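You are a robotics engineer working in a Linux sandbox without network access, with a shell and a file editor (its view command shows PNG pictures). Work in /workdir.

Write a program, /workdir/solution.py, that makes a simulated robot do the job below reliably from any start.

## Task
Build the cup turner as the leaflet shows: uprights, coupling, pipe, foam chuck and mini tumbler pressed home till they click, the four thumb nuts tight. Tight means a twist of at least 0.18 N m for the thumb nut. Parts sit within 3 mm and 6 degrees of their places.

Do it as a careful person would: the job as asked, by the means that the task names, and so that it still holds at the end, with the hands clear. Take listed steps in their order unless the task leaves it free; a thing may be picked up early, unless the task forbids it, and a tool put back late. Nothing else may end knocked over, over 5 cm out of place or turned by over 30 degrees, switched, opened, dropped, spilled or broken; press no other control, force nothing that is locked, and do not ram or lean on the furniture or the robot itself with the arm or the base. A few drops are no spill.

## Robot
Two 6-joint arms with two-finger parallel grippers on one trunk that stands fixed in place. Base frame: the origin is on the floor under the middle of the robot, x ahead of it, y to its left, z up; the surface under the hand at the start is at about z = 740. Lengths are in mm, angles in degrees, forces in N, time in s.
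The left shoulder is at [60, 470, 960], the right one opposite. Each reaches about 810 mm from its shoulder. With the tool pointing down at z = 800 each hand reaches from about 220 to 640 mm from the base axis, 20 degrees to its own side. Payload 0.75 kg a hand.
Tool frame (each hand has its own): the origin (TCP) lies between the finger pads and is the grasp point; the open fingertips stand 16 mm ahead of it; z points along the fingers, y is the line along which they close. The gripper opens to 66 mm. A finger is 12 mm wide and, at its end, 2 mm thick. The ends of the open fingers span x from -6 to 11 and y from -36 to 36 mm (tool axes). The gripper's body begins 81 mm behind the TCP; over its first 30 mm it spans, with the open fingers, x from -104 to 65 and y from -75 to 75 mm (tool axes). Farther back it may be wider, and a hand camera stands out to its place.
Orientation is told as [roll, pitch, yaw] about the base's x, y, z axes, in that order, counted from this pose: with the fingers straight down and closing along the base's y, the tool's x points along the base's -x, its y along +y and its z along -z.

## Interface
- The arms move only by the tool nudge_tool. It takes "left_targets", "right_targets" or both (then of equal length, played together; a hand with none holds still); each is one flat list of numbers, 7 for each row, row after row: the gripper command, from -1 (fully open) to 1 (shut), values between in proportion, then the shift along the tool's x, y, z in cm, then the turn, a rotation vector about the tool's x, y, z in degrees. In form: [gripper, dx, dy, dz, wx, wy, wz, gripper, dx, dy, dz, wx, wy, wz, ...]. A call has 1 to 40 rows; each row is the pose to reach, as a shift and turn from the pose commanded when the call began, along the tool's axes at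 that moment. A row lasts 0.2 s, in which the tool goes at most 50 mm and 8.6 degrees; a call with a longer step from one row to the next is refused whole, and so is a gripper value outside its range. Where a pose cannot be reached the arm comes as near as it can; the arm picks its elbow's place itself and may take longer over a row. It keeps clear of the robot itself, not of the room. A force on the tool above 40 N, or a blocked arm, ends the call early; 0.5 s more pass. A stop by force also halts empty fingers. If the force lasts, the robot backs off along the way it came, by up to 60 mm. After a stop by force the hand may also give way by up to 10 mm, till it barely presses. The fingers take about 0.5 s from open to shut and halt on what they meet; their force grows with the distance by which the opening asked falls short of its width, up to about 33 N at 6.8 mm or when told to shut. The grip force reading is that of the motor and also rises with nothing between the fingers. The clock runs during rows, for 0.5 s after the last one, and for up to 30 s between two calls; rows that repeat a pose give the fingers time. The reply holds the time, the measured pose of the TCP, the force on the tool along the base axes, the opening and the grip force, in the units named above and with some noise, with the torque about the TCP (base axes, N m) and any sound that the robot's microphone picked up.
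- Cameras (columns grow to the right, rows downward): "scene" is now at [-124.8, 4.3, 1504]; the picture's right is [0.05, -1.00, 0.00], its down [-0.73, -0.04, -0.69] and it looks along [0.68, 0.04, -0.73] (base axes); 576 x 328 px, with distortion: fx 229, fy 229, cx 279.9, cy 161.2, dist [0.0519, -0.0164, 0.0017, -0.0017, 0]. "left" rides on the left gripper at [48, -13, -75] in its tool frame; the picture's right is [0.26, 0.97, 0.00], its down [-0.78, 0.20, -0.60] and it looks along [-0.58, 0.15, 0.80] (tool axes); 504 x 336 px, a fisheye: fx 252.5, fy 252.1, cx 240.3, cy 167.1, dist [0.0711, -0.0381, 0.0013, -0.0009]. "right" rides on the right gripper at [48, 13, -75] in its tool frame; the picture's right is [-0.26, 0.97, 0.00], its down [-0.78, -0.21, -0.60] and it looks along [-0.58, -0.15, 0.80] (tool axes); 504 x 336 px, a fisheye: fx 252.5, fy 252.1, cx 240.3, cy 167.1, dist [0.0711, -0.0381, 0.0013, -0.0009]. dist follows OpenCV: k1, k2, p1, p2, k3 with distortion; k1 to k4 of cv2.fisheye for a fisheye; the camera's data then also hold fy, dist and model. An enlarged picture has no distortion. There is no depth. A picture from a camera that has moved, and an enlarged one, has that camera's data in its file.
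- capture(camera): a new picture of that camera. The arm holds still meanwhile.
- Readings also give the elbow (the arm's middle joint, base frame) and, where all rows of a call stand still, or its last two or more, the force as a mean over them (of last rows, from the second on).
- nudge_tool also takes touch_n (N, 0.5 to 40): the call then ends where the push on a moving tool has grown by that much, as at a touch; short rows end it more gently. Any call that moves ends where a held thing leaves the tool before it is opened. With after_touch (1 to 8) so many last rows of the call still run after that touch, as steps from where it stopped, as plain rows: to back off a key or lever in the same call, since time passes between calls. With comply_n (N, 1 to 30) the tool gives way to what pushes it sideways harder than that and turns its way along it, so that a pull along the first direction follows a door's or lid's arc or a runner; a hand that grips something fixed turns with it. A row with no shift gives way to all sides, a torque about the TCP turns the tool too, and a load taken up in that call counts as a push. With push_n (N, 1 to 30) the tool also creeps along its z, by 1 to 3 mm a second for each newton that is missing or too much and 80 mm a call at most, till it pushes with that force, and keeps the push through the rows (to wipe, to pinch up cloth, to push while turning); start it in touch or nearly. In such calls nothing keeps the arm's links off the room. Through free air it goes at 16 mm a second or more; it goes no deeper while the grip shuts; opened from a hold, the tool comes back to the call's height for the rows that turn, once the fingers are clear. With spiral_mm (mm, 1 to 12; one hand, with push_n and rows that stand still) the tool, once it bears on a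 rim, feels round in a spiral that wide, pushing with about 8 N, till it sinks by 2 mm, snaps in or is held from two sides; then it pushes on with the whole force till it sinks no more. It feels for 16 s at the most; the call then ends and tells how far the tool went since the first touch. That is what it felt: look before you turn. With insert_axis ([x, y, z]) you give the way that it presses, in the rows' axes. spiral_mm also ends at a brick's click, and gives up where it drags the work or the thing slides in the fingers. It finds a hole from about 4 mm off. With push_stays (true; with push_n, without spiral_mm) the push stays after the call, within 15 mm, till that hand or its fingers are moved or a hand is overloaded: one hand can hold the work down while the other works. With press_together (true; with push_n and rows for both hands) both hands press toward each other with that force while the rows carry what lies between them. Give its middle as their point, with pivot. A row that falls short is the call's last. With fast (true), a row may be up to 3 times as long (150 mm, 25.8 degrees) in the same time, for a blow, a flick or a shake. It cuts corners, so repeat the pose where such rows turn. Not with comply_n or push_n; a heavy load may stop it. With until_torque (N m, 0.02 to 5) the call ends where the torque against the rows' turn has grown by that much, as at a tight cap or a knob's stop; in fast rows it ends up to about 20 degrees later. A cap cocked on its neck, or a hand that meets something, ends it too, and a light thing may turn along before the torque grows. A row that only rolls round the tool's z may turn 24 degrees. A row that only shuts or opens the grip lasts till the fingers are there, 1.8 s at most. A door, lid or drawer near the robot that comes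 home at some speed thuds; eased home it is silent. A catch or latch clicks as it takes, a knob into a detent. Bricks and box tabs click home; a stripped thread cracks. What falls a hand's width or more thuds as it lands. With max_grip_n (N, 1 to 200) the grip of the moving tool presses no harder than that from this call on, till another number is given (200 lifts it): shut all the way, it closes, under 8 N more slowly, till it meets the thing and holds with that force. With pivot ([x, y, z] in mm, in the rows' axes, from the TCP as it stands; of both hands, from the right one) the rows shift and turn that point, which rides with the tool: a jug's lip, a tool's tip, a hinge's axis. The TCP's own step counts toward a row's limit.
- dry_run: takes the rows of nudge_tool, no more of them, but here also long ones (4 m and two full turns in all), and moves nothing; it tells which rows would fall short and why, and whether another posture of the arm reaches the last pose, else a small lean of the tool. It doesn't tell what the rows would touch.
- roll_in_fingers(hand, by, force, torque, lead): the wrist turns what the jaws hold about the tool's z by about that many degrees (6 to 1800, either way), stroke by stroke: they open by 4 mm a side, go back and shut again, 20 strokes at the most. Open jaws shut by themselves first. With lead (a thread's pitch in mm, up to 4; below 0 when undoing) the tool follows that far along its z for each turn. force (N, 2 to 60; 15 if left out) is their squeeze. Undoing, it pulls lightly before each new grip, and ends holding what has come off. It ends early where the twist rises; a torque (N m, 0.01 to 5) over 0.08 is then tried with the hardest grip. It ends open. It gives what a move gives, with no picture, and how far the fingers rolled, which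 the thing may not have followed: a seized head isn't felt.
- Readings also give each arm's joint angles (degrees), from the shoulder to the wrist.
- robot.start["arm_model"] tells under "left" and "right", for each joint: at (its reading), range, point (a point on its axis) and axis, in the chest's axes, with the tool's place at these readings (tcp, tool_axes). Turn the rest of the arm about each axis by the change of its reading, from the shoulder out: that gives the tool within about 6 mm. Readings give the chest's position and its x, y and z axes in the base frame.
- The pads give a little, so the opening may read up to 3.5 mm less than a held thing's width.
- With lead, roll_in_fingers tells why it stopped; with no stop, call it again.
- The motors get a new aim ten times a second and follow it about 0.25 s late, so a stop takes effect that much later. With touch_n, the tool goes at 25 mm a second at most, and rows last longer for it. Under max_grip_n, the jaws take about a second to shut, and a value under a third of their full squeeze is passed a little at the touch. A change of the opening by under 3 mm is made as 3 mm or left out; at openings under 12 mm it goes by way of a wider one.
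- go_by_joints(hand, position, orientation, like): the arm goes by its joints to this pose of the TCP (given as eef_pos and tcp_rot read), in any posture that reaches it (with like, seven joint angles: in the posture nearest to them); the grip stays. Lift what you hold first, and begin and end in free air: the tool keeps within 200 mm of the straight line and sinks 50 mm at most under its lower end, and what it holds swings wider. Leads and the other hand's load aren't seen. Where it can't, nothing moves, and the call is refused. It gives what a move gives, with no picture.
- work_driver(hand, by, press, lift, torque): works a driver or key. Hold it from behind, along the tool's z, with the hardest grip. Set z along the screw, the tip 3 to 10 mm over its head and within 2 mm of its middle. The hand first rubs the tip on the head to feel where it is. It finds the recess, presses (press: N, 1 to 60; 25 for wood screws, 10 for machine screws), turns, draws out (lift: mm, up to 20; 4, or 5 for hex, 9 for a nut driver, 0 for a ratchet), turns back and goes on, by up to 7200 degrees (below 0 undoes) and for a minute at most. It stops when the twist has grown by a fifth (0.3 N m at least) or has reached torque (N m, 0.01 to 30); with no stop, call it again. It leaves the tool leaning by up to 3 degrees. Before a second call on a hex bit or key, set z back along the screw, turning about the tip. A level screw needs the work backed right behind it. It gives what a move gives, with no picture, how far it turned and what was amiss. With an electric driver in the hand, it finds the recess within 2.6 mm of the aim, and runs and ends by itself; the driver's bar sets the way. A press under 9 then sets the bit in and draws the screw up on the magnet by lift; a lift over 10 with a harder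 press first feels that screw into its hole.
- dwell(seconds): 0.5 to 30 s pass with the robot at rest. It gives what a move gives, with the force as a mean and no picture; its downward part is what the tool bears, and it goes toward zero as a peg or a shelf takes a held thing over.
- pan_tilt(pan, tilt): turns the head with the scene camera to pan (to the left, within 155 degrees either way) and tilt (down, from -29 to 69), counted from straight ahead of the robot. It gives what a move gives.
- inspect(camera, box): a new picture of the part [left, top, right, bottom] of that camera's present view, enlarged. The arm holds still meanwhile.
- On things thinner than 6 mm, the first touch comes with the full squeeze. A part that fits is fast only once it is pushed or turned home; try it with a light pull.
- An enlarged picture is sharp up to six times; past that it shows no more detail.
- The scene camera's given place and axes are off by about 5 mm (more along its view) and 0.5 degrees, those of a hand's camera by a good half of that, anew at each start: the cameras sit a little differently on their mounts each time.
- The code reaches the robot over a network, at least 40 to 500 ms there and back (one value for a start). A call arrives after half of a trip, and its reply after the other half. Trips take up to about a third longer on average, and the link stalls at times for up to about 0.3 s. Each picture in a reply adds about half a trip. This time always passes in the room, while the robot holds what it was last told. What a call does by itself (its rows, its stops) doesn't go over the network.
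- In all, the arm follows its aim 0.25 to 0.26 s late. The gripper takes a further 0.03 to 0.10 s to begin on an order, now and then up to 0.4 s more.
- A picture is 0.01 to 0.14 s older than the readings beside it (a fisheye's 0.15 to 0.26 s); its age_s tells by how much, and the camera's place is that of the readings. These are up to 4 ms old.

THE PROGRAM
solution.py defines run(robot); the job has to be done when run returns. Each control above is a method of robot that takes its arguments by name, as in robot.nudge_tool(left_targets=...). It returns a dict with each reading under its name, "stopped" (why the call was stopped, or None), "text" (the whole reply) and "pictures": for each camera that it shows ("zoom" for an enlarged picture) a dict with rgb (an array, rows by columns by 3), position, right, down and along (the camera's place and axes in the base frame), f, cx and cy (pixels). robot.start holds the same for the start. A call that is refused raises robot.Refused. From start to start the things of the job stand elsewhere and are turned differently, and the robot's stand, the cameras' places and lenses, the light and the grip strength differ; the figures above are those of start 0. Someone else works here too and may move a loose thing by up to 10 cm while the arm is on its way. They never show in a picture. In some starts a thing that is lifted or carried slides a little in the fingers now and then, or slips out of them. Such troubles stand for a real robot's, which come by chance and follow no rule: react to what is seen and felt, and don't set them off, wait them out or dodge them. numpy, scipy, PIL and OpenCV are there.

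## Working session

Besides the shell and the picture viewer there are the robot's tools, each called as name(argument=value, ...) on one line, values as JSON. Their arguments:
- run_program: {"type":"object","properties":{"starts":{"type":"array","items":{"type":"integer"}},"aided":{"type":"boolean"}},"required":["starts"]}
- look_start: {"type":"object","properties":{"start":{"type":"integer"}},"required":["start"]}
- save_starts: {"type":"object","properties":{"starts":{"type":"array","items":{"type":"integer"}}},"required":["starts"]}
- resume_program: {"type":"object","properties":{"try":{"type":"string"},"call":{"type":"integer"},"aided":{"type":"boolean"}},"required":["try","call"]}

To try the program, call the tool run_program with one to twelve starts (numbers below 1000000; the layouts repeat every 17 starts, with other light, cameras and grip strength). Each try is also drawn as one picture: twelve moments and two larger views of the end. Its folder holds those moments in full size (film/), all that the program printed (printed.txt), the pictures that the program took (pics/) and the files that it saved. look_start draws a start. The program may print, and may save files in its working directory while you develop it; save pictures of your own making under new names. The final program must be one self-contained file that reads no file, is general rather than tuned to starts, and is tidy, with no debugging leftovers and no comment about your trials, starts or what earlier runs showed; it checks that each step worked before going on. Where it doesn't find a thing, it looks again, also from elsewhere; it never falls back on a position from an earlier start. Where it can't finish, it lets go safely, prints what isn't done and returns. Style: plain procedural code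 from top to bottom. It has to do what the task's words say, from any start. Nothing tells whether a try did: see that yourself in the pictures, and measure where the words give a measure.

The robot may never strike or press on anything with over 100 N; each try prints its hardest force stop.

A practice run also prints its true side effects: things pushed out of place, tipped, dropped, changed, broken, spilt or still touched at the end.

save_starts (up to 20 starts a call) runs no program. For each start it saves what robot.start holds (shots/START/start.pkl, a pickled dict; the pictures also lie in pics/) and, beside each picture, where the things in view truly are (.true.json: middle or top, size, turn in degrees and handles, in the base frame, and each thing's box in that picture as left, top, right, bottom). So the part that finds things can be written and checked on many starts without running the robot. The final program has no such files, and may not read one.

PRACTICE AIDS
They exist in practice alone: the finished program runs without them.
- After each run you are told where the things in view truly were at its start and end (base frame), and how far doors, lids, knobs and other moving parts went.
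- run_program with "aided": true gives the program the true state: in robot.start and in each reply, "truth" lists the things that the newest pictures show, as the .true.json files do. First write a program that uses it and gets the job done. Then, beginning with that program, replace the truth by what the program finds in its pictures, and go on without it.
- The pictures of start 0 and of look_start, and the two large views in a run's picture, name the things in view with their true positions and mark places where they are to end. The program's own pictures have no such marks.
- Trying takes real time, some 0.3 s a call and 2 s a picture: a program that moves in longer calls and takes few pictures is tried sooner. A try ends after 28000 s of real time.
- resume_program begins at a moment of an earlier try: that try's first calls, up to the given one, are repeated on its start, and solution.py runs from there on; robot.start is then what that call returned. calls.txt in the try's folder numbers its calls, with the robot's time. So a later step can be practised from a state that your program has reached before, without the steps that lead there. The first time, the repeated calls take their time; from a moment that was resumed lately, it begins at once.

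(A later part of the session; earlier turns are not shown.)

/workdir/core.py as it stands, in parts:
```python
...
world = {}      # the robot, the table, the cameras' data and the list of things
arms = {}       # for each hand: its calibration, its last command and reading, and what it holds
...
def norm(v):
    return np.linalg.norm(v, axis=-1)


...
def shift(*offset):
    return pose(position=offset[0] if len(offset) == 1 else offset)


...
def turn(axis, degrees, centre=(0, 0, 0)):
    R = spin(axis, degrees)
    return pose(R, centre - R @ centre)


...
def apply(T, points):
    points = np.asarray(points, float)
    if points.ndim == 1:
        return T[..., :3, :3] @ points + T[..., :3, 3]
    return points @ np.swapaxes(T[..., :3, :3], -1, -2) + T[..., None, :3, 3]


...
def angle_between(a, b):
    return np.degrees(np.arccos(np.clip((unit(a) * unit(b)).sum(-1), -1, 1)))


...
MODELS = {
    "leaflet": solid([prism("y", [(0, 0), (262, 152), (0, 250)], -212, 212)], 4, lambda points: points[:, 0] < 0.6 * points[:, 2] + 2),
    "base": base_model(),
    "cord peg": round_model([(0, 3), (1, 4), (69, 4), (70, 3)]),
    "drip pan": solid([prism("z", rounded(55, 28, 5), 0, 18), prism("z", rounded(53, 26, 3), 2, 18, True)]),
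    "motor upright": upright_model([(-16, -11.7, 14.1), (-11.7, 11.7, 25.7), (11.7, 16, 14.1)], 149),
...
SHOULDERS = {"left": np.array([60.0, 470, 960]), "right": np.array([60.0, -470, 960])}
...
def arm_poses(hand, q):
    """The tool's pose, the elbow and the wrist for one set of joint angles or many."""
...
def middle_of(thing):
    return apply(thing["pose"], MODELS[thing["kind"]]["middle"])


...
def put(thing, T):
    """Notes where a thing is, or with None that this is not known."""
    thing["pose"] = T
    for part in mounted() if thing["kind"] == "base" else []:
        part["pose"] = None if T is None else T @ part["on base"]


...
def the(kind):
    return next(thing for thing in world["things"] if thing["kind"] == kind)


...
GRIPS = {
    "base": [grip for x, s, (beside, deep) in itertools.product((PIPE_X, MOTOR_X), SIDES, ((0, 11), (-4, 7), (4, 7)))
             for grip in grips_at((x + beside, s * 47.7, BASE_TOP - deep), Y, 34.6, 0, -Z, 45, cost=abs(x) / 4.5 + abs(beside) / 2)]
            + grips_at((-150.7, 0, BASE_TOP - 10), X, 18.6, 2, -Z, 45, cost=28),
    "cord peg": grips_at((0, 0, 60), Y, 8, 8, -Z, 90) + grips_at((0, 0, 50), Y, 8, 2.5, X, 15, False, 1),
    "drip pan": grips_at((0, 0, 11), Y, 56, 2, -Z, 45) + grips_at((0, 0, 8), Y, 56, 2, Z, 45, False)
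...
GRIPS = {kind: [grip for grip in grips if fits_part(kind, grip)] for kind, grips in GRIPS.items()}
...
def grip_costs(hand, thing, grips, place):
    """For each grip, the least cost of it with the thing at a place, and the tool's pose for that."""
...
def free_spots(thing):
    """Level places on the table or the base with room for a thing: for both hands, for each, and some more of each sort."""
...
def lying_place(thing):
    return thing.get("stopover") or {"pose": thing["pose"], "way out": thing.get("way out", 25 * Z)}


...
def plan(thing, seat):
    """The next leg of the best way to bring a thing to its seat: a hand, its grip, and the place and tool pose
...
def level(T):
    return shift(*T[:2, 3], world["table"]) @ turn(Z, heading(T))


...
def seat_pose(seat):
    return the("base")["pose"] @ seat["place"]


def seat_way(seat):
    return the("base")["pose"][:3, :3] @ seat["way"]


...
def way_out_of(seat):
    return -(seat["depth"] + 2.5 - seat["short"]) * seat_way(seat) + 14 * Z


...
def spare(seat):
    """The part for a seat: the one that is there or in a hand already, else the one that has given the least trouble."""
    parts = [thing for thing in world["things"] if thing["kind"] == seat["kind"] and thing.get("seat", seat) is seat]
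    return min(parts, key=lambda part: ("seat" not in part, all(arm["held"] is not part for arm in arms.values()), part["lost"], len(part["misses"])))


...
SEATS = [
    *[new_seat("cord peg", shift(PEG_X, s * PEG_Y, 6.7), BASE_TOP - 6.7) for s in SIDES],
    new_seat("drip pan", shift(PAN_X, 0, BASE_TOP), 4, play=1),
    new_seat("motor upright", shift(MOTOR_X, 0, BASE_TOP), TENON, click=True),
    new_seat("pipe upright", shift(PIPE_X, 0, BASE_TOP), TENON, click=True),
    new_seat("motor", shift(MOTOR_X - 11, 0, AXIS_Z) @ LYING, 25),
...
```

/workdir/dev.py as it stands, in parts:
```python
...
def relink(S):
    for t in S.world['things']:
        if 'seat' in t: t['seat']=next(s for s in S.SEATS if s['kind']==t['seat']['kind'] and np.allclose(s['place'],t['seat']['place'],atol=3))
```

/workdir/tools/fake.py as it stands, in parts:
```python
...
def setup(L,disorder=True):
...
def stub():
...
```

```bash
cd /workdir; awk '/=== SEAT 9 /,/=== SEAT 10 /' runs/036_start17/log.txt | cut -c1-200 | head -75
```

```text
[283 444s] === SEAT 9 thumb nut
[283 444s] station [297.6  59.1 740. ] base [297.6  59.1 740. ] -90
[283 444s] PLAN thumb nut right w 27 firm here tcp [ 342.1 -174.7  773.1] z [-0.0, 0.0, -1.0] x [-1.0, 0.09, 0.0] 1.5s
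[286 452s]   #177 thumb nut right sc 0.67 su 0 [-0.8  0.2  0.4 -0.1 -0.1 -0. ] 0.3s
[286 452s]   #178 search thumb nut right sc 0.68 su 0 ov 0.61 [ 341.3 -174.5  762.5] up [-0.0, 0.0, 1.0] 3.4s
[287 458s]   settle 1 [-0.2  0.1  0.6 -0.1 -0.1 -0.1]
[289 461s]   settle 1 [ 0.1 -0.8  0.2 -0.1  0.1 -0. ]
[290 462s]   shut tcp [ 341.3 -174.1  773.9] F [-0.3 -0.1 -0.2] M [-0.05, 0.0, 0.06] w 25.9 g 32.9
[291 464s] PLAN thumb nut right w 27 firm stop tcp [244.4 -16.6 781.3] z [-0.0, -0.0, -1.0] x [-0.87, -0.5, 0.0] 1.6s
[293 468s]   #179 thumb nut right sc 0.53 su 0 [ 0.1 -0.   0.2 -0.5  0.1  0.1] 0.2s
[293 468s]   #180 thumb nut right sc 0.53 su 0 [ 0.1 -0.   0.2 -0.5  0.1  0.1] 0.2s
[293 468s]   held seen True [ 0.  -0.  -0.   0.4  0.1 -0.1]
[295 472s]   settle 2 [ 0.7  1.1 -0.4 -0.  -0.  -0. ]
[298 476s] PLAN thumb nut left w 27 firm here tcp [244.1 -16.8 781. ] z [-0.0, 0.0, -1.0] x [-0.87, -0.5, 0.0] 0.3s
[301 485s]   #181 thumb nut left sc 0.55 su 1 [ 0.  -2.5  0.7  0.5  0.4 -0.1] 0.2s
[303 488s]   settle 2 [-0.5  0.6 -0.2  0.3 -0.1 -0.1]
[305 491s]   settle 1 [ 0.5 -0.6 -0.3 -0.4 -0.   0. ]
[306 492s]   shut tcp [244.6 -19.6 781.6] F [-0.1  1.  -0.1] M [-0.11, -0.05, -0.03] w 25.9 g 33.4
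[307 494s] PLAN thumb nut left w 27 firm seat tcp [338.2 184.  905.4] z [-0.0, -0.0, -1.0] x [-0.87, -0.5, 0.0] 0.5s
[309 498s]   #182 base+ left sc 0.59 su 3 [ 1.  -0.6  0.9 -0.3  0.5  0.1] 0.4s
[309 498s]   #183 thumb nut left sc 0.62 su 0 [ 0.2  0.3 -0.1 -0.   0.3 -0. ] 0.2s
[309 498s]   held seen True [  -0.3    0.1   -0.3   -0.2   -0.2 -180. ]
[311 501s]   settle 2 [ 0.2  0.3  0.9 -0.3  0.   0.1]
[312 501s]   #184 base+ left sc 0.59 su 2 [ 0.4  0.3  1.1 -0.3  0.3  0. ] 0.4s
[312 501s]   #185 thumb nut left sc 0.60 su 0 [ 0.   0.  -0.   0.2 -0.1  0. ] 0.2s
[312 501s]   #186 thumb nut left sc 0.60 su 0 [ 0.   0.  -0.   0.2 -0.1  0. ] 0.3s
[312 501s]   held seen True [  -0.3    0.1   -0.2    0.1   -0.4 -180. ]
[313 504s]   push n2 f0 miss [ 0.1  0.2 -0.  -0.2 -0.1  0.2] tcp [338.9 183.8 911.8] F [ 1.7 -0.4  1.8]
[314 505s]   push n2 f0 miss [ 0.7  0.1 -0.2  0.1 -0.1 -0. ] tcp [339.4 183.6 906.5] F [ 1.9 -1.3  3.9]
[315 506s]   push n2 f0 miss [ 1.7  0.2  3.4 -0.  -0.3  0. ] tcp [340.3 183.7 906.1] F [ 0.6  1.3 15.5]
[316 507s]   push n1 f4 miss [ 1.6  0.1  2.5 -0.1 -0.3  0. ] tcp [340.2 183.7 906.1] F [ 2.   0.5 15.3]
[317 508s]   push n1 f8 miss [ 1.6  0.1  2.5 -0.2 -0.4  0. ] tcp [340.2 183.7 906.1] F [ 0.3  2.5 16.5]
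[318 509s]   work_in left 6.4 tcp [340.  183.8 906.1] F [ 0.1  0.1 -1.3] M [-0.02, -0.02, -0.03] w 25.9 g 33.2
[319 511s]   roll 20 False j5 -56.3 dq -0.4 twist -0.02 w 25.9 [339.9 183.7 906.1]
[320 514s]   roll 206 False j5 150.4 dq 0.0 twist -0.02 w 25.9 [338.9 183.6 906. ]
[322 522s]   roll 299 False j5 149.3 dq -0.4 twist -0.02 w 25.9 [339.1 183.5 906.2]
[324 530s]   roll 300 False j5 149.2 dq -0.5 twist -0.04 w 25.9 [339.2 183.5 906.5]
[326 538s]   roll 300 False j5 148.6 dq -0.6 twist -0.02 w 25.9 [339.4 183.5 906.6]
[328 546s]   roll 300 False j5 148.6 dq -0.7 twist -0.01 w 25.9 [339.3 183.5 906.7]
[330 553s]   roll 300 False j5 148.6 dq -0.8 twist -0.01 w 25.9 [339.5 183.3 907. ]
[332 561s]   roll 300 False j5 148.7 dq -0.7 twist -0.03 w 25.9 [339.6 183.3 907.1]
[334 568s]   >> nudge_tool stopped in row 10 (left hand): the torque grew by the amount asked; the commanded pose is now the measured one ['stopped in row 10 (left hand): the torque grew by the amount
[334 568s]   roll 300 True j5 -7.7 dq 0.0 twist 0.15 w 25.9 [339.8 183.5 906.9]
[335 569s]   roll 10 False j5 0.3 dq -2.0 twist -0.22 w 25.9 [339.9 183.6 907. ]
[336 571s]   roll 10 False j5 9.9 dq -2.4 twist -0.33 w 25.9 [339.8 183.5 906.9]
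[339 574s]   #187 base+ left sc 0.36 su 1 [1.3 0.1 0.  0.2 0.1 0. ] 0.7s
[339 574s]   #188 base+ left sc 0.39 su 1 [ 1.3  0.2 -0.   0.1  0.4 -0.2] 0.8s
[339 574s]   #189 thumb nut left sc 0.64 su 3 [  0.7   0.3   0.    0.1   0.1 -25.2] 0.4s
[341 579s]   #190 base+ left sc 0.40 su 3 [ 0.5  1.2 -1.7  0.4  0.1 -0.2] 0.7s
[341 579s]   #191 base+ left sc 0.41 su 3 [ 0.5  1.2 -1.8  0.4  0.1 -0.2] 0.7s
[341 579s]   #192 thumb nut left sc 0.68 su 2 [  0.4   0.3   1.    0.2   0.7 -24.9] 0.4s
[343 584s]   #193 base+ left sc 0.49 su 1 [ 0.3 -0.5 -0.8  0.2  0.3  0.1] 0.7s
[343 584s]   #194 thumb nut left sc 0.59 su 2 [  0.1   0.    0.9  -0.4   0.6 -24.5] 0.4s
[343 584s]   look_in_seat False 0.68 [ -0.1  -0.1   0.5  -0.5  -0.1 -24.9]
[343 584s] PRINT Setback: the thumb nut is not home.
[346 590s] PLAN thumb nut left w 27 firm here tcp [340.7 183.9 899.7] z [-0.01, 0.01, -1.0] x [-0.57, 0.82, 0.02] 1.0s
[348 594s]   #195 thumb nut left sc 0.69 su 0 [-0.3 -0.7  0.4 -0.4 -0.5 -0.1] 0.4s
[349 597s]   settle 1 [ 1.1 -0.6  0.5  0.  -0.   0. ]
[350 598s]   settle 0 [ 0.2 -0.4  0.4 -0.1 -0.1 -0.2]
[351 600s]   shut tcp [340.3 182.8 900.7] F [-1.  -0.4 -0.1] M [0.07, -0.07, 0.05] w 25.9 g 33.3
[351 600s] PLAN thumb nut left w 27 firm seat tcp [341.  183.7 905.7] z [-0.0, 0.0, -1.0] x [-0.86, 0.5, 0.01] 1.0s
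[352 600s]   #196 base+ left sc 0.57 su 6 [-0.1 -1.7 -0.9  0.8  0.2 -0.1] 0.5s
[352 600s]   #197 thumb nut left sc 0.68 su 1 [ 0.3 -0.6  0.4  0.   0.  -0. ] 0.4s
[352 600s]   held seen True [ -0.3   0.2   0.1   0.2   0.  119.8]
[353 603s]   work_in left 0.1 tcp [340.3 182.7 900.7] F [-0.9  0.2  0.7] M [-0.04, -0.12, 0.01] w 25.9 g 33.3
[354 604s]   >> nudge_tool stopped in row 3 (left hand): the torque grew by the amount asked; the commanded pose is now the measured one ['stopped in row 3 (left hand): the torque grew by the amount a
[354 604s]   roll 20 True j5 10.4 dq 0.0 twist 0.31 w 25.9 [340.3 182.7 900.7]
[355 605s]   roll 10 False j5 16.8 dq -3.6 twist -0.45 w 25.9 [340.4 182.6 900.6]
[358 608s]   #198 base+ left sc 0.45 su 2 [ 0.6 -1.1  0.7 -0.   0.5 -0.1] 0.7s
[358 608s]   #199 thumb nut left sc 0.66 su 1 [-0.3  0.2 -0.3  0.2 -0.4 -7.4] 0.6s
[360 613s]   #200 base+ left sc 0.49 su 2 [ 0.1  0.8  0.6  0.4 -0.1 -0. ] 0.7s
[360 613s]   #201 thumb nut left sc 0.68 su 1 [-0.  -0.3 -1.4 -0.6  0.5 -7.5] 0.5s
[362 617s]   #202 base+ left sc 0.47 su 2 [ 0.1 -2.   0.4  0.3 -0.1  0.4] 0.6s
[362 617s]   #203 thumb nut left sc 0.56 su 3 [ 1.2  0.2  0.2  0.3  0.3 -8.3] 0.4s
[362 617s]   look_in_seat False 0.68 [-0.6 -0.5 -0.9  0.4 -0.5 -8. ]
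```

```bash
cd /workdir; awk '/=== SEAT 3 /,/=== SEAT 4 /' runs/036_start25/log.txt | cut -c1-220 | head -60
```

```text
[134 224s] === SEAT 3 motor upright
[134 224s] station [357.4  41.8 740.3] base [357.4  41.8 740.3] -90
[134 224s] PLAN motor upright left w 60  here tcp [575.8 545.8 778.7] z [-0.01, 0.26, -0.97] x [0.04, -0.96, -0.26] 2.5s
[137 235s]   #103 motor upright left sc 0.68 su 1 [ 4.  -0.6 -0.4  0.1 -0.3 -0.1] 0.2s
[137 235s]   #104 search motor upright left sc 0.68 su 1 ov 0.48 [577.1 613.  757. ] up [1.0, 0.0, 0.0] 1.5s
[139 240s]   settle 2 [ 1.  -0.4  0.8  0.2 -0.1  0. ]
[141 243s]   settle 1 [ 0.1  0.3 -0.1  0.1 -0.3 -0. ]
[142 244s]   shut tcp [579.6 545.2 778.3] F [ 0.7 -0.3 -0.1] M [0.07, 0.09, 0.05] w 59.5 g 28.0
[143 246s] PLAN motor upright left w 60  stop tcp [464.8 149.6 777.5] z [0.13, 0.22, -0.97] x [-0.48, -0.84, -0.26] 2.6s
[144 250s]   >> nudge_tool stopped in row 5 (left hand): the held thing left the tool; the commanded pose is now the measured one ['stopped in row 5 (left hand): the held thing left the tool; the commanded pose is now th
[144 250s] PRINT Setback: the move was stopped: stopped in row 5 (left hand): the held thing left the tool; the commanded pose is now the measured one.
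[149 258s]   #105 left tray scene sc 0.81 su 1 [-0.8  1.2 -0.2 -0.   0.1  0.2] 0.1s
[150 258s]   #106 right tray scene sc 0.85 su 1 [-1.3  0.1  0.2 -0.1  0.   0. ] 0.2s
[154 258s]   #107 search motor upright scene sc 0.44 su 1 ov 0.40 [556.1 581.9 779.2] up [1.0, -0.03, -0.02] 1.1s
[155 258s]   #108 search motor upright scene sc 0.55 su 4 ov 0.41 [557.1 581.3 778.3] up [1.0, -0.02, -0.08] 1.2s
[156 258s]   #109 search motor upright scene sc 0.23 su 1 ov 0.11 [276.4 108.2 812.6] up [-0.06, 1.0, -0.01] 1.2s
[157 258s]   #110 search motor upright scene sc 0.20 su 1 ov 0.08 [281.7 -63.8 812.6] up [-0.05, 1.0, -0.0] 1.2s
[158 258s]   #111 search motor upright scene sc 0.22 su 2 ov 0.07 [317.3  58.2 778.5] up [1.0, -0.03, -0.05] 1.3s
[158 258s] station [357.4  41.8 740.3] base [357.4  41.8 740.3] -90
[158 258s] PLAN motor upright left w 60  here tcp [559.5 515.6 805. ] z [-0.03, 0.18, -0.98] x [0.02, -0.98, -0.18] 2.6s
[160 272s]   #112 motor upright left sc 0.16 su 2 [ 2.1  0.6  1.1 -1.6  0.  -0.1] 0.2s
[160 272s]   #113 search motor upright left sc 0.19 su 0 ov 0.22 [548.6 592.5 756.2] up [1.0, -0.01, -0.01] 1.1s
[160 272s] PRINT Setback: the motor upright is not where it was.
[164 280s]   #114 left tray scene sc 0.85 su 1 [-0.8  1.2 -0.2 -0.   0.1  0.2] 0.1s
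[165 280s]   #115 right tray scene sc 0.85 su 1 [-1.3  0.1  0.2 -0.1  0.   0. ] 0.2s
[169 280s]   #116 search motor upright scene sc 0.43 su 2 ov 0.41 [559.5 582.7 777.9] up [1.0, -0.03, -0.05] 1.2s
[170 280s]   #117 search motor upright scene sc 0.55 su 4 ov 0.41 [557.  581.2 778.5] up [1.0, -0.02, -0.08] 1.3s
[171 280s]   #118 search motor upright scene sc 0.23 su 1 ov 0.11 [276.5 108.3 812.5] up [-0.06, 1.0, -0.01] 1.3s
[172 280s]   #119 search motor upright scene sc 0.21 su 1 ov 0.08 [281.7 -63.7 812.7] up [-0.05, 1.0, -0.01] 1.3s
[173 280s]   #120 search motor upright scene sc 0.23 su 2 ov 0.07 [317.2  58.  778.4] up [1.0, -0.02, -0.04] 1.4s
[173 280s] station [357.4  41.8 740.3] base [357.4  41.8 740.3] -90
[173 280s] PLAN motor upright left w 60  here tcp [559.3 515.4 805.1] z [-0.03, 0.18, -0.98] x [0.02, -0.98, -0.18] 2.6s
[175 295s]   #121 motor upright left sc 0.15 su 0 [ 0.2  0.2  1.  -0.5  0.4 -0.3] 0.2s
[175 295s]   #122 search motor upright left sc 0.22 su 1 ov 0.21 [550.6 592.3 756.9] up [1.0, -0.01, -0.04] 1.1s
[175 295s] PRINT Setback: the motor upright is not where it was.
[179 302s]   #123 left tray scene sc 0.85 su 1 [-0.8  1.2 -0.2 -0.   0.1  0.2] 0.1s
[180 302s]   #124 right tray scene sc 0.85 su 1 [-1.3  0.1  0.2 -0.1  0.   0. ] 0.2s
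[184 302s]   #125 search motor upright scene sc 0.43 su 2 ov 0.42 [559.6 582.8 777.7] up [1.0, -0.02, -0.05] 1.2s
[185 302s]   #126 search motor upright scene sc 0.55 su 4 ov 0.42 [556.6 580.9 778.9] up [1.0, -0.02, -0.08] 1.2s
[186 302s]   #127 search motor upright scene sc 0.22 su 1 ov 0.10 [277.1 108.7 813.7] up [-0.03, 1.0, 0.0] 1.2s
[187 302s]   #128 search motor upright scene sc 0.21 su 1 ov 0.08 [281.7 -63.7 812.7] up [-0.05, 1.0, -0.01] 1.3s
[188 302s]   #129 search motor upright scene sc 0.22 su 2 ov 0.08 [317.1  58.  777.9] up [1.0, -0.02, -0.04] 1.4s
[188 302s] station [357.4  41.8 740.3] base [357.4  41.8 740.3] -90
[188 302s] PLAN motor upright left w 60  here tcp [558.9 515.1 805.5] z [-0.03, 0.18, -0.98] x [0.02, -0.98, -0.18] 2.7s
[190 317s]   #130 motor upright left sc 0.15 su 2 [ 4.5  0.1  0.9 -0.8  0.  -0.5] 0.2s
[190 317s]   #131 search motor upright left sc 0.20 su 1 ov 0.22 [548.  592.8 754.1] up [1.0, -0.02, 0.03] 1.0s
[190 317s] PRINT Setback: the motor upright is not where it was.
[190 317s] PRINT FAILED seat 3 motor upright it failed 4 times
```

```bash
cd /workdir; awk '/=== SEAT 4 /,/=== SEAT 5 /' runs/036_start31/log.txt | cut -c1-200 | head -70
```

```text
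[164 273s] === SEAT 4 pipe upright
[164 273s] station [353.6 -41.  738.7] base [353.6 -41.  738.7] -91
[164 273s] PLAN pipe upright left w 20 firm here tcp [586.4 263.6 834.2] z [0.26, -0.0, -0.97] x [-0.97, 0.01, -0.26] 0.1s
[166 277s]   #123 pipe upright left sc 0.56 su 3 [-0.9 -2.2  1.8  0.  -0.6 -0. ] 0.2s
[167 279s]   settle 1 [ 0.2  0.4  0.7  0.2  0.  -0.2]
[170 283s]   settle 2 [ 0.1 -0.2  0.8 -0.3 -0.1 -0.1]
[171 284s]   shut tcp [585.9 261.1 837. ] F [ 0.9 -0.5 -0.1] M [0.07, 0.12, 0.02] w 19.2 g 33.4
[172 286s] PLAN pipe upright left w 20 firm seat tcp [353.3 -33.  832.6] z [0.26, -0.0, -0.97] x [-0.97, 0.01, -0.26] 0.1s
[174 290s]   #124 base+ left sc 0.56 su 1 [-0.7  0.  -0.4  0.2 -0.1  0.4] 0.3s
[175 290s]   #125 base+ scene sc 0.63 su 0 [-0.4 -0.4 -0.2  0.   0.1 -0.2] 0.3s
[175 290s]   #127 pipe upright left+scene sc 0.63 su 2 [-0.9  0.3  0.1  0.6  0.5  0.1] 0.4s
[175 290s]   held seen True [  0.    0.1   0.7  47.5   0.9 173.5]
[178 295s]   settle 3 [ 0.5 -0.6 -0.6 -0.2 -0.2  0.1]
[179 295s]   #128 base+ left sc 0.57 su 0 [-0.1 -0.5 -0.6  0.1 -0.1  0.1] 0.3s
[180 295s]   #129 base+ scene sc 0.61 su 0 [-0.5 -0.1 -0.2  0.   0.1 -0.2] 0.3s
[180 295s]   #131 pipe upright left+scene sc 0.60 su 1 [ 0.  -0.1  1.   0.  -0.3 -0. ] 0.4s
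[180 295s]   held seen True [ -0.2  -0.   -0.2  47.1   0.9 173.7]
[181 298s]   push n2 f0 miss [ 0.6 -2.2  1.3 -0.2  0.   0.1] tcp [353.9 -35.2 845.6] F [-6.  12.3  2.4]
[182 299s]   push n2 f0 miss [ 0.9 -2.2  4.8 -0.5 -0.2  0. ] tcp [353.9 -34.9 845.4] F [ 1.3 -5.3 -1.7]
[183 302s]   push n13 f4 miss [-1.1 -1.3  0.8 -0.3  0.   0.3] tcp [352.2 -34.3 845.2] F [  4.8 -11.   -0.2]
[184 304s]   push n1 f4 miss [-0.1 -1.1  2.3 -0.4 -0.2  0.1] tcp [353.  -33.9 845. ] F [-1.   0.2 11.7]
[185 307s]   push n13 f8 miss [ 1.8 -0.5 -0.5 -0.   0.   0.3] tcp [355.1 -33.8 843.5] F [ 4.3 -9.4  1.6]
[186 308s]   push n2 f8 miss [ 1.7 -0.6  2.6 -0.1  0.   0.3] tcp [355.  -33.8 843.6] F [ 3.1 -6.5  0.5]
[187 312s]   push n13 f12 miss [ 4.1  0.8 -1.1 -0.1 -0.3  0.4] tcp [357.  -32.4 841.6] F [  7.8 -11.2   1.1]
[188 313s]   push n2 f12 miss [ 5.2  1.   2.2 -0.2 -0.4  0.3] tcp [358.  -32.  841.3] F [ 0.8  4.6 13.5]
[189 316s]   push n13 f16 miss [ 7.4  1.5 -1.7 -0.1 -0.2  0.4] tcp [360.4 -31.7 838.5] F [  9.5 -12.6   4.5]
[190 317s]   push n3 f16 miss [ 7.4  1.6  2.5 -0.2 -0.3  0.4] tcp [360.3 -31.5 838.5] F [  9.7 -10.2   6.2]
[191 319s]   push n3 f20 miss [ 7.5  1.6  2.6 -0.5 -0.4  0.4] tcp [360.3 -31.1 838.6] F [ 9.8 -8.4 14.2]
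[192 320s]   push n3 f24 miss [ 8.   1.6  2.3 -0.5 -0.4  0.5] tcp [360.8 -31.1 838.4] F [ 2.9  4.4 16.3]
[193 322s]   push n3 f28 miss [ 8.   1.5  2.5 -0.4 -0.3  0.5] tcp [360.9 -31.3 838.4] F [ 2.1  3.4 19.2]
[194 323s]   work_in left 8.2 tcp [360.  -32.3 839.4] F [-3.3  7.  -2.3] M [-0.09, -0.11, -0.05] w 19.2 g 32.9
[195 324s] PRINT Setback: the pipe upright did not go in.
[197 326s] station [353.1 -41.1 738.7] base [353.1 -41.1 738.7] -90
[197 326s] PLAN pipe upright left w 20 firm seat tcp [353.4 -33.  831.6] z [0.26, -0.01, -0.96] x [-0.96, 0.0, -0.26] 0.1s
[199 328s]   #132 base+ left sc 0.57 su 0 [-0.3 -0.2 -0.4  0.2 -0.1 -0.1] 0.3s
[200 328s]   #133 base+ scene sc 0.62 su 0 [-0.5 -0.2 -0.2  0.   0.1 -0.2] 0.3s
[200 328s]   #135 pipe upright left+scene sc 0.46 su 2 [ 0.5 -0.1 -0.3 -0.3  2.4 -0.1] 0.3s
[200 328s]   #137 pipe upright left+scene sc 0.61 su 3 [-1.1  0.1  2.2 -0.3 12.  -0.4] 0.5s
[200 328s]   held seen True [  -3.4    0.2   -1.1  -64.9   -0.2 -167.6]
[202 333s]   settle 1 [ 0.1 -0.1 -1.5  0.   0.1  0.1]
[203 333s]   #138 base+ left sc 0.51 su 1 [-0.4 -0.9  0.3 -0.1  0.3 -0.3] 0.3s
[204 333s]   #139 base+ scene sc 0.55 su 0 [ 0.1  1.  -0.1 -0.   0.1  0.1] 0.3s
[204 333s]   #141 pipe upright left+scene sc 0.55 su 0 [ 0.1 -0.1 -0.2 -0.4  0.3 -0. ] 0.4s
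[204 333s]   #143 pipe upright left+scene sc 0.55 su 0 [ 0.1 -0.1 -0.2 -0.4  0.5  0. ] 0.5s
[204 333s]   held seen True [  -3.4    0.2   -0.8  -65.4    0.4 -167.4]
[205 336s]   push n2 f0 miss [ 1.3  1.2 -0.5  0.3 -0.2  0.2] tcp [351.5 -33.2 839.6] F [-0.5  2.2  1. ]
[206 337s]   push n2 f0 miss [ 1.4  0.7  0.4 -0.1 -0.1  0.3] tcp [351.8 -33.2 835. ] F [ 1.2 -0.9  0.9]
[207 338s]   push n2 f0 miss [ 1.4  1.   0.2 -0.1 -0.2  0.1] tcp [351.6 -32.9 830.2] F [0.5 0.1 1.3]
[208 339s]   push n2 f0 miss [ 1.6  0.8  4.5 -0.2 -0.3  0.1] tcp [351.8 -33.1 829.7] F [-3.2  8.4  5. ]
[209 340s]   push n1 f4 miss [ 1.7  0.5  2.5 -0.2 -0.3  0.2] tcp [351.9 -33.4 829.7] F [-0.7  5.2  6.1]
[210 341s]   push n1 f8 miss [ 1.8  0.6  2.4 -0.  -0.3  0.1] tcp [352.  -33.5 829.6] F [-1.2  6.2  9.3]
[211 342s]   push n1 f12 miss [ 1.8  0.6  2.4 -0.  -0.2  0.1] tcp [352.  -33.4 829.5] F [-1.2  5.1 13.4]
[212 343s]   push n2 f16 miss [ 1.8  0.4  2.4 -0.1 -0.2  0. ] tcp [352.1 -33.5 829.4] F [-1.3  4.8 14.9]
[213 345s]   >> nudge_tool None ['heard: snap']
[213 345s]   push n2 f20 miss [ 1.8  0.8  1.6 -0.  -0.2  0.2] tcp [352.  -33.3 828.5] F [-1.7  5.5 19. ]
[214 346s]   work_in left -0.6 tcp [351.6 -33.5 828.4] F [-0.2 -2.1  0.1] M [-0.24, -0.06, -0.12] w 19.2 g 32.9
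[216 349s] SAVED 5 real 437 cpu 64 {'real_nudge_tool': 273, 'n_nudge_tool': 139, 'real_pan_tilt': 1, 'n_pan_tilt': 1, 'real_capture': 1, 'n_capture': 1, 'real_inspect': 90, 'n_inspect': 75}
[216 349s] === SEAT 5 motor
```

```bash
cd /workdir; awk '/=== SEAT 16 /,/=== SEAT 17 /' runs/036_start17/log.txt | cut -c1-200 | head -30; echo; grep -B8 -A12 "base is not where" runs/036_start31/log.txt | cut -c1-200; echo; grep -B12 -A22 "pipe clamp is not where" runs/036_start31/log.txt | cut -c1-200; grep -A28 surveyed runs/036_start26/log.txt | grep nut
```

```text
[648 1187s] === SEAT 16 thumb nut
[648 1187s] station [290.7  63.7 740. ] base [290.7  63.7 740. ] -94
[648 1187s] PLAN thumb nut right w 27  here tcp [ 334.4 -279.8  779.1] z [-0.0, 0.0, -1.0] x [-0.58, -0.82, 0.0] 2.8s
[651 1197s]   #317 thumb nut right sc 0.68 su 0 [-1.5  1.   0.2 -0.1 -0.3  0.1] 0.6s
[651 1197s]   #318 search thumb nut right sc 0.68 su 0 ov 0.75 [ 331.1 -281.2  762.3] up [0.0, -0.0, 1.0] 5.1s
[652 1205s]   settle 1 [ 0.9  0.6  0.2  0.2 -0.2 -0.1]
[653 1207s]   settle 0 [ 0.5  0.3  0.3  0.  -0.1  0. ]
[654 1208s]   shut tcp [ 333.4 -277.8  779.2] F [ 1.8  1.3 -0.1] M [-0.1, 0.05, 0.01] w 25.8 g 32.9
[655 1210s] PLAN thumb nut right w 27  stop tcp [232.3 -54.7 787.3] z [0.0, 0.0, -1.0] x [-0.87, -0.5, -0.0] 2.6s
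[657 1215s]   #319 thumb nut right sc 0.54 su 0 [ 0.3  0.   0.2 -0.   0.   0.1] 0.3s
[657 1215s]   #320 thumb nut right sc 0.54 su 0 [ 0.3  0.   0.2 -0.   0.   0.1] 0.3s
[657 1215s]   held seen True [   4.7    2.5    0.1   -0.1    0.1 -120.1]
[658 1218s]   settle 1 [-1.   1.   0.4  0.1 -0.   0.3]
[661 1222s] PLAN thumb nut left w 27 firm here tcp [229.1 -56.5 781.1] z [-0.0, -0.0, -1.0] x [-0.87, -0.5, 0.0] 0.5s
[664 1231s]   #321 thumb nut left sc 0.61 su 1 [ 0.4 -2.5  0.6  0.4  0.2  0.1] 0.4s
[665 1233s]   settle 1 [ 0.2 -0.9 -1.1 -0.1  0.1  0.1]
[666 1234s]   >> nudge_tool None ["left hand out of reach, approached as far as the arm can: row 2 (row 2: the arm would meet the robot's body; short by 8.0 mm and 0.0 degrees)"]
[667 1235s]   >> nudge_tool None ["left hand out of reach, approached as far as the arm can: row 1 (row 1: the arm would meet the robot's body; short by 15.0 mm and 1.0 degrees)"]
[668 1236s]   >> nudge_tool None ["left hand out of reach, approached as far as the arm can: row 1 (row 1: the arm would meet the robot's body; short by 15.0 mm and 1.0 degrees)"]
[668 1236s] PRINT Setback: the thumb nut was not reached, as something is in the hand's way.
[673 1244s]   #322 left tray scene sc 0.80 su 0 [ 0.3  1.9 -0.1 -0.  -0.   0.3] 0.3s
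[674 1244s]   #323 right tray scene sc 0.89 su 1 [-0.9  0.2  0.1 -0.   0.1  0. ] 0.4s
[678 1244s]   #324 search thumb nut scene sc 0.57 su 0 ov 0.37 [228.4 -57.9 768.7] up [0.0, -0.02, 1.0] 3.8s
[678 1244s] station [290.7  63.7 740. ] base [290.7  63.7 740. ] -94
[678 1244s] PLAN thumb nut right w 31  here tcp [ 358.3 -394.1  764.5] z [-0.01, 0.26, -0.96] x [-0.1, 0.96, 0.26] 13.7s
[680 1268s]   #325 thumb nut right sc 0.45 su 2 [-2.6  1.5  1.7  1.8 -0.1  0.2] 0.4s
[680 1268s]   #326 search thumb nut right sc 0.46 su 0 ov 0.70 [ 354.8 -382.3  754.3] up [-0.05, -1.0, -0.04] 5.2s
[681 1275s]   settle 1 [ 1.1  1.1  0.1  0.  -0.3  0.1]
[683 1278s]   settle 1 [-0.6 -0.1  0.2  0.   0.5  0. ]
[684 1280s]   shut tcp [ 356.  -393.4  765.8] F [ 0.2 -0.4  0.2] M [0.04, 0.09, 0.08] w 30.0 g 33.3

[375 638s]   roll 300 False j5 148.7 dq -0.5 twist -0.00 w 25.9 [394.2  84.6 904.9]
[377 645s]   >> nudge_tool stopped in row 10 (left hand): the torque grew by the amount asked; the commanded pose is now the measured one ['stopped in row 10 (left hand): the torque grew by the amount
[377 645s]   roll 300 True j5 0.8 dq -0.0 twist 0.12 w 25.9 [395.4  85.8 904.6]
[378 646s]   roll 10 False j5 8.2 dq -2.6 twist -0.21 w 25.9 [395.8  86.  904.4]
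[379 648s]   roll 10 False j5 17.8 dq -3.1 twist -0.32 w 25.9 [396.1  86.2 904.2]
[380 649s]   roll 4 False j5 21.7 dq -3.1 twist -0.38 w 25.9 [396.3  86.3 904.1]
[383 652s]   #202 base+ left sc 0.35 su 6 [ 4.4  0.8  0.5 -0.  -0.1  0.6] 0.4s
[383 652s]   #203 base+ left sc 0.36 su 1 [ 4.5  0.8  0.7 -0.  -0.1  0.7] 0.5s
[383 652s] PRINT Setback: the base is not where it was.
[387 658s]   #204 left tray scene sc 0.96 su 1 [ 0.7  1.1 -0.2 -0.   0.1 -0.3] 0.4s
[388 658s]   #205 right tray scene sc 0.83 su 1 [-0.9 -0.8 -0.2  0.1 -0.  -0.1] 0.4s
[392 658s]   #206 search base scene sc 0.54 su 0 ov 0.24 [356.5 -38.8 816.9] up [-0.0, -0.0, 1.0] 2.8s
[393 658s]   #207 search base scene sc 0.58 su 1 ov 0.25 [356.2 -38.8 817.2] up [-0.0, -0.0, 1.0] 2.1s
[395 668s]   #208 base+ left sc 0.34 su 1 [-0.7 -0.8  1.  -0.2  0.2 -0.1] 0.4s
[395 668s]   #209 base+ left sc 0.35 su 1 [-0.8 -0.8  1.  -0.2  0.2 -0.1] 0.6s
[395 668s]   #210 thumb nut left sc 0.77 su 3 [ 0.4 -0.9 -0.8  0.6  0.  18.5] 0.4s
[397 672s]   #211 base+ left sc 0.42 su 2 [ 1.5  0.3 -0.4  0.3 -0.2  0. ] 0.6s
[397 672s]   #212 thumb nut left sc 0.72 su 2 [ 0.7  0.6 -0.3 -0.  -0.  18.5] 0.4s
[399 676s]   #213 base+ left sc 0.44 su 2 [-1.1 -1.4  0.5  0.3 -0.1 -0.1] 0.5s
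[399 676s]   #214 thumb nut left sc 0.57 su 1 [ 0.2  0.1  0.1 -0.6 -0.1 18.1] 0.5s
[399 676s]   look_in_seat False 0.77 [ 0.7 -0.3 -1.6  0.4 -0.1 18.6]

[645 1170s]   push n2 f0 miss [ 0.4 -4.1  0.3 -0.7  0.1 -0.4] tcp [355.6  41.7 850.9] F [ -8.1 -16.9   3.6] help [414.3 123.4 775. ] [ 1.1 -0.4 20.3]
[646 1171s]   push n1 f4 miss [ 0.4 -2.2  0.6 -0.2 -0.1 -0.1] tcp [355.6  41.9 851.1] F [5.6 3.7 0.4] help [413.3 121.9 774.9] [ 2.6 -0.6 19.9]
[647 1172s]   push n1 f8 miss [ 0.2 -1.8  0.4  0.1 -0.1 -0.1] tcp [355.4  42.6 850.9] F [ 0.9 -8.4  9.1] help [410.8 119.2 774.8] [ 2.2  0.1 19.5]
[648 1173s]   >> nudge_tool None ['heard: snap']
[648 1173s]   push n1 f12 miss [-1.2 -0.7  1.2  0.1 -0.1 -0.4] tcp [354.   44.4 851.7] F [ -6.7 -26.7   2.1] help [410.7 119.2 774.8] [ 1.1  9.1 22.9]
[649 1174s]   work_in left -2.7 tcp [353.7  44.1 851.5] F [3.1 6.9 3.2] M [0.0, 0.05, -0.06] w 24.8 g 33.3
[652 1178s] SAVED 13 real 1493 cpu 207 {'real_nudge_tool': 1079, 'n_nudge_tool': 496, 'real_pan_tilt': 1, 'n_pan_tilt': 1, 'real_capture': 1, 'n_capture': 1, 'real_inspect': 197, 'n_inspect': 154}
[652 1178s] === SEAT 13 pipe clamp
[652 1178s] station [356.5 -38.8 738.7] base [356.5 -38.8 738.7] -91
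[652 1178s] PLAN pipe clamp left w 22  here tcp [317.3 274.2 760.5] z [0.01, 0.51, -0.86] x [-0.04, -0.86, -0.51] 8.2s
[655 1195s]   #316 pipe clamp left sc 0.64 su 1 [-0.5 -0.2  1.7 -0.6 -0.7  0.2] 0.3s
[655 1195s]   #317 search pipe clamp left sc 0.32 su 1 ov 0.00 [317.8 301.5 750.5] up [1.0, -0.0, -0.01] 1.2s
[655 1195s] PRINT Setback: the pipe clamp is not where it was.
[659 1202s]   #318 left tray scene sc 0.96 su 1 [ 0.7  1.1 -0.2 -0.   0.1 -0.3] 0.2s
[660 1202s]   #319 right tray scene sc 0.82 su 2 [-1.4 -1.1 -0.1  0.1  0.1 -0. ] 0.4s
[664 1202s]   #320 search pipe clamp scene sc 0.77 su 0 ov 0.46 [318.4 301.7 748.8] up [1.0, 0.01, 0.0] 1.1s
[664 1202s] station [356.5 -38.8 738.7] base [356.5 -38.8 738.7] -91
[664 1202s] PLAN pipe clamp left w 22  here tcp [317.5 274.2 760.4] z [0.01, 0.51, -0.86] x [-0.03, -0.86, -0.51] 8.2s
[666 1217s]   #321 pipe clamp left sc 0.68 su 1 [-0.5 -0.1  2.1 -0.7 -0.5  0.2] 0.4s
[666 1217s]   #322 search pipe clamp left sc 0.34 su 1 ov 0.00 [317.9 301.6 750.8] up [1.0, -0.0, -0.0] 1.4s
[667 1221s]   settle 1 [ 1.  -1.  -0.4  0.1 -0.  -0.2]
[669 1224s]   settle 1 [-0.4  0.4  0.2  0.4  0.3 -0. ]
[670 1225s]   shut tcp [316.7 274.5 763.1] F [ 0.5 -0.3  0.1] M [0.05, 0.04, -0.01] w 20.6 g 33.1
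[671 1226s] PLAN pipe clamp left w 22  stop tcp [362.  423.9 815.8] z [0.0, 0.86, -0.51] x [-0.0, 0.51, 0.86] 10.5s
[673 1244s]   #323 pipe clamp left sc 0.68 su 1 [ 0.1 -0.5  0.  -0.2  0.3  0.4] 0.4s
[673 1244s]   held seen True [ -35.2   -0.1   47.7    0.  -179.8   -0.7]
[675 1247s]   settle 2 [-0.1  0.2  0.1  0.   0.   0.2]
[678 1252s] PLAN pipe clamp left w 20 firm here tcp [379.8 435.8 795.9] z [-0.7, 0.0, -0.71] x [-0.71, -0.0, 0.7] 0.3s
[680 1256s]   #324 pipe clamp left sc 0.66 su 4 [-0.4 -2.2  2.2 -0.  -0.4 -0.8] 0.2s
[681 1258s]   settle 1 [ 0.6  1.2 -0.6 -0.   0.1  0. ]
[682 1260s]   settle 0 [ 0.1  0.5 -0.1  0.2 -0.2  0.1]
[683 1261s]   shut tcp [379.1 434.1 798.4] F [-0.3 -0.1 -0.2] M [-0.01, 0.1, 0.03] w 18.9 g 32.9
[684 1263s] PLAN pipe clamp left w 20 firm seat tcp [349.6 -30.7 869.5] z [0.71, -0.01, -0.7] x [-0.7, 0.01, -0.71] 0.3s
[686 1269s]   #325 base+ left sc 0.60 su 6 [-3.5  0.6 -0.7  0.3 -0.2 -1. ] 0.7s
[687 1269s]   #326 base+ scene sc 0.48 su 1 [-1.4  0.1 -0.2 -0.   0.1 -0.5] 0.6s
     thumb nut [ 318. -266.  752.] up [ 0.  -0.9  0.4] 
     thumb nut [ 357. -432.  753.] up [-0.  1. -0.] 
     thumb nut [ 322. -179.  751.] up [0.  0.8 0.6] 
     thumb nut [ 308. -348.  754.] up [-0.  1.  0.]
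```

```bash
cd /workdir; cat /tmp/d4.py | head -20; cat > /tmp/st.py <<'EOF'
import sys,pickle; sys.path[:0]=['/workdir/tools']; from fake import *
def load(run,k):
    stub(); r=setup(1); w,a,_=pickle.load(open(f'/workdir/runs/{run}/state_{k}.pkl','rb')); S.world.update(w); S.arms.update(a); dev.relink(S)
    for t in S.world['things']: t.setdefault('failed',[])
    for h in S.HANDS:
        r.cmd[h]=S.arm_poses(h,S.arms[h]['aim'])[0]; r.w[h]=S.arms[h]['opening']
    return r
EOF
cat > /tmp/d7.py <<'EOF'
from st import *
r=load('036_start26',16)
for t in S.world['things']:
    if t['kind']=='thumb nut' and 'on base' not in t:
        print(S.middle_of(t),t['pose'][:3,2].round(2),t['sure'],t['misses'], 'low',S.apply(t['pose'],S.MODELS['thumb nut']['hull'])[:,2].min(), S.world['table'])
        G=S.GRIPS['thumb nut']
        for h in S.HANDS:
            c,T=S.grip_costs(h,t,G,S.lying_place(t)); k=np.argsort(c)[:6]
            print(h,np.isfinite(c).sum(),[(c[i].round(1),G[i]['width'],G[i]['tool'][:3,2].round(2).tolist(),round(S.angle_between(T[i][:3,2],-S.Z))) for i in k if np.isfinite(c[i])])
print(S.the('right tray')['pose'])
EOF
cd /tmp; python3 d7.py
```

```text
import sys; sys.path[:0]=['/workdir','/workdir/tools']
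import fake,dev, core as S, numpy as np
from core import *
fake.stub(); r=fake.setup(4)
dev.restore(S,r,'/workdir/runs/035_start38/state_0.pkl'); dev.relink(S)
for h in HANDS: arms[h]['aim']=arms[h]['read'].copy(); r.cmd[h]=arm_poses(h,arms[h]['aim'])[0]; r.w[h]=arms[h]['opening']
put(the('base'),on_table(359.7,-23.7,180))
fo=S.follow
def follow(h,path,speed,free=True):
    if arms[h]['held'] and len(path)>8:
        rows=paced(h,path,speed); T=arm_poses(h,rows)[0]; B=T@arms[h]['held']['in hand']
        for q,t,b in zip(rows,T,B): print(h,q,t[:3,3].round(),t[:3,2].round(2),b[:3,3].round(),round(heading(b)),apply(b,BASE_RIM)[:,0].min().round(),gaps(apply(b,BASE_RIM),0,standing_things(),50,False).min().round())
    fo(h,path,speed,free)
S.follow=follow
move_base(SEATS)
[353.5 133.8 887.1] [-0. -0.  1.] True [] low 879.0155182403136 740.0804982621517
left 56 [(np.float64(1.8), 27, [0.0, 0.0, -1.0], 1), (np.float64(1.8), 27, [0.0, 0.0, -1.0], 1), (np.float64(1.8), 27, [0.0, 0.0, -1.0], 1), (np.float64(1.8), 27, [0.0, 0.0, -1.0], 1), (np.float64(2.1), 27, [0.26, 0.0, -0.97], 15), (np.float64(2.1), 27, [-0.26, 0.0, -0.97], 15)]
right 20 [(np.float64(3.2), 27, [0.5, 0.0, -0.87], 31), (np.float64(3.2), 27, [-0.5, 0.0, -0.87], 31), (np.float64(3.5), 27, [-0.5, 0.0, -0.87], 31), (np.float64(3.5), 27, [0.5, 0.0, -0.87], 31), (np.float64(3.6), 31, [0.0, -0.5, -0.87], 31), (np.float64(3.6), 31, [0.0, 0.5, -0.87], 31)]
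[275.8 135.2 887.1] [-0. -0.  1.] True [] low 878.9434417050595 740.0804982621517
left 46 [(np.float64(1.8), 27, [0.0, 0.0, -1.0], 1), (np.float64(1.8), 27, [0.0, 0.0, -1.0], 1), (np.float64(1.8), 27, [0.0, 0.0, -1.0], 1), (np.float64(1.8), 27, [0.0, 0.0, -1.0], 1), (np.float64(2.1), 27, [-0.26, 0.0, -0.97], 14), (np.float64(2.1), 27, [0.26, 0.0, -0.97], 14)]
right 26 [(np.float64(2.8), 27, [0.5, 0.0, -0.87], 31), (np.float64(2.8), 27, [-0.5, 0.0, -0.87], 31), (np.float64(3.3), 31, [0.0, -0.5, -0.87], 31), (np.float64(3.3), 31, [0.0, 0.5, -0.87], 31), (np.float64(3.3), 27, [-0.5, 0.0, -0.87], 31), (np.float64(3.3), 27, [0.5, 0.0, -0.87], 31)]
[ 322.  -178.7  750.6] [-0.8 -0.1  0.6] False [] low 739.1620125572706 740.0804982621517
left 0 []
right 8 [(np.float64(3.1), 31, [0.0, 0.71, -0.71], 5), (np.float64(3.1), 31, [0.0, -0.71, -0.71], 5), (np.float64(3.4), 31, [0.0, 0.71, -0.71], 5), (np.float64(3.4), 31, [0.0, -0.71, -0.71], 5), (np.float64(3.5), 31, [0.0, -0.5, -0.87], 20), (np.float64(3.5), 31, [0.0, 0.5, -0.87], 20)]
[ 307.7 -348.   753.5] [-1.   0.2  0. ] False [] low 739.8216230419408 740.0804982621517
left 0 []
right 14 [(np.float64(3.5), 31, [0.0, -0.97, 0.26], 15), (np.float64(3.5), 31, [0.0, 0.97, 0.26], 15), (np.float64(3.6), 31, [0.0, -1.0, -0.0], 0), (np.float64(3.6), 31, [0.0, 1.0, -0.0], 0), (np.float64(3.9), 31, [0.0, -1.0, -0.0], 0), (np.float64(3.9), 31, [0.0, 1.0, -0.0], 0)]
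[[  -0.1    1.     0.   474.2]
 [  -1.    -0.1    0.  -300.7]
 [   0.     0.     1.   740.1]
 [   0.     0.     0.     1. ]]
```

```bash
cd /tmp; awk '/=== SEAT 16 /,/=== SEAT 17 /' /workdir/runs/036_start26/log.txt | cut -c1-200 | head -8; cat > /tmp/d7.py <<'EOF'
from st import *
r=load('036_start26',16)
seat=S.SEATS[16]; t=S.spare(seat); print(S.middle_of(t))
pl={"pose": S.shift(-seat["short"] * S.seat_way(seat)) @ S.seat_pose(seat), "way out": S.way_out_of(seat)}
G=S.GRIPS['thumb nut']; firm=[g for g in G if g['firm']]
for h in S.HANDS: print(h,S.grip_costs(h,t,firm,pl)[0], S.norm((pl['pose'][:3,3]-S.SHOULDERS[h])[:2]))
for s in S.free_spots(t):
  out=[]
  for a in (0,30):
    pl={'pose':S.shift(s)@S.turn(S.Z,a),'way out':25*S.Z}
    out+=[(h[0],float(S.grip_costs(h,t,firm,pl)[0].min().round(1)),float(S.grip_costs(h,t,G,pl)[0].min().round(1))) for h in S.HANDS]
  print(s,[round(S.norm((s-S.SHOULDERS[h])[:2])) for h in S.HANDS],out)
EOF
python3 d7.py
```

```text
[773 1362s] === SEAT 16 thumb nut
[773 1362s] station [305.5  14.1 740.1] base [305.5  14.1 740.1] -95
[773 1362s] PRINT Setback: no grip on the thumb nut leads to its place.
[776 1379s] station [328.   16.  740.1] base [305.5  14.1 740.1] -95
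[776 1379s] PRINT Setback: no hand reaches the base.
[778 1381s] station [328.   16.  740.1] base [305.5  14.1 740.1] -95
[778 1381s] PRINT Setback: no hand reaches the base.
[780 1383s] station [328.   16.  740.1] base [305.5  14.1 740.1] -95
[ 322.  -178.7  750.6]
left [1.8 1.8] 534.9059925479147
right [2.2 2.2] 565.2244111353738
[247.3 -41.  759.2] [544, 468] [('l', inf, 3.0), ('r', inf, 2.9), ('l', inf, 2.7), ('r', inf, 2.2)]
[277.1 244.  740.1] [313, 746] [('l', 2.1, 2.1), ('r', inf, inf), ('l', 2.1, 2.0), ('r', inf, inf)]
[ 239.4 -128.7  758.8] [625, 386] [('l', inf, 5.1), ('r', 1.9, 1.9), ('l', inf, inf), ('r', 1.9, 1.9)]
[433.1  76.  740.1] [543, 661] [('l', 2.2, 2.2), ('r', inf, inf), ('l', 2.2, 2.2), ('r', inf, inf)]
[ 344.9 -138.2  759.1] [672, 437] [('l', inf, inf), ('r', 2.0, 2.0), ('l', inf, inf), ('r', 2.0, 2.0)]
[433.1  16.  740.1] [588, 613] [('l', inf, 3.5), ('r', inf, 3.7), ('l', inf, 4.0), ('r', inf, 3.2)]
[277.1 484.  740.1] [218, 978] [('l', 3.4, 2.2), ('r', inf, inf), ('l', 3.4, 2.2), ('r', inf, inf)]
[ 277.1 -176.   740.1] [682, 365] [('l', inf, inf), ('r', 2.0, 2.0), ('l', inf, inf), ('r', 2.0, 2.0)]
[469.1  76.  740.1] [568, 682] [('l', 3.0, 2.3), ('r', inf, inf), ('l', 3.0, 2.2), ('r', inf, inf)]
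[397.1 -68.  740.1] [635, 525] [('l', inf, inf), ('r', 2.2, 2.2), ('l', inf, inf), ('r', 2.2, 2.2)]
[243.  -88.8 759. ] [588, 423] [('l', inf, 3.7), ('r', 2.0, 2.0), ('l', inf, 3.2), ('r', 2.0, 2.0)]
[277.1 520.  740.1] [223, 1014] [('l', 3.2, 2.3), ('r', inf, inf), ('l', 3.2, 2.2), ('r', inf, inf)]
[ 277.1 -212.   740.1] [716, 337] [('l', inf, inf), ('r', 2.1, 2.0), ('l', inf, inf), ('r', 2.1, 2.0)]
[457.1 112.  740.1] [535, 705] [('l', 2.1, 2.1), ('r', inf, inf), ('l', 2.1, 2.1), ('r', inf, inf)]
[ 397.1 -104.   740.1] [666, 498] [('l', inf, 7.2), ('r', 2.0, 2.0), ('l', inf, 6.7), ('r', 2.0, 2.0)]
```

```bash
cd /tmp; cat > /tmp/d7.py <<'EOF'
from st import *
r=load('036_start26',16); S.put(S.the('base'),S.level(S.the('base')['pose']))
seat=S.SEATS[16]; t=S.spare(seat); print(S.middle_of(t), S.the('base')['pose'])
pl={"pose": S.shift(-seat["short"] * S.seat_way(seat)) @ S.seat_pose(seat), "way out": S.way_out_of(seat)}
G=S.GRIPS['thumb nut']; firm=[g for g in G if g['firm']]
for h in S.HANDS: print(h,S.grip_costs(h,t,firm,pl)[0], S.norm((pl['pose'][:3,3]-S.SHOULDERS[h])[:2]))
print(S.plan(t,pl))
EOF
python3 d7.py 2>&1 | tail; diff /workdir/core.py /workdir/runs/036_start26/core_used.py
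```

```text
right [2.4 2.4] 566.0508270186236
Traceback (most recent call last):
  File "/tmp/d7.py", line 7, in <module>
    print(S.plan(t,pl))
          ~~~~~~^^^^^^
  File "/workdir/tools/fake.py", line 58, in plan
    r=pl(th,seat); h,g,p,T=r; legs.append(h[0].upper()+('>' if S.arms[h]['held'] is th else '<')+('seat' if p is seat else 'air' if 'divide' in p else 'stop' if 'cost' in p else '')+'%.0f'%S.angle_between(T[:3,2],-S.Z)); return r
  File "/workdir/core.py", line 1526, in plan
    raise OutOfReach(f"no grip on the {thing['kind']} leads to its place")
core.OutOfReach: no grip on the thumb nut leads to its place
```

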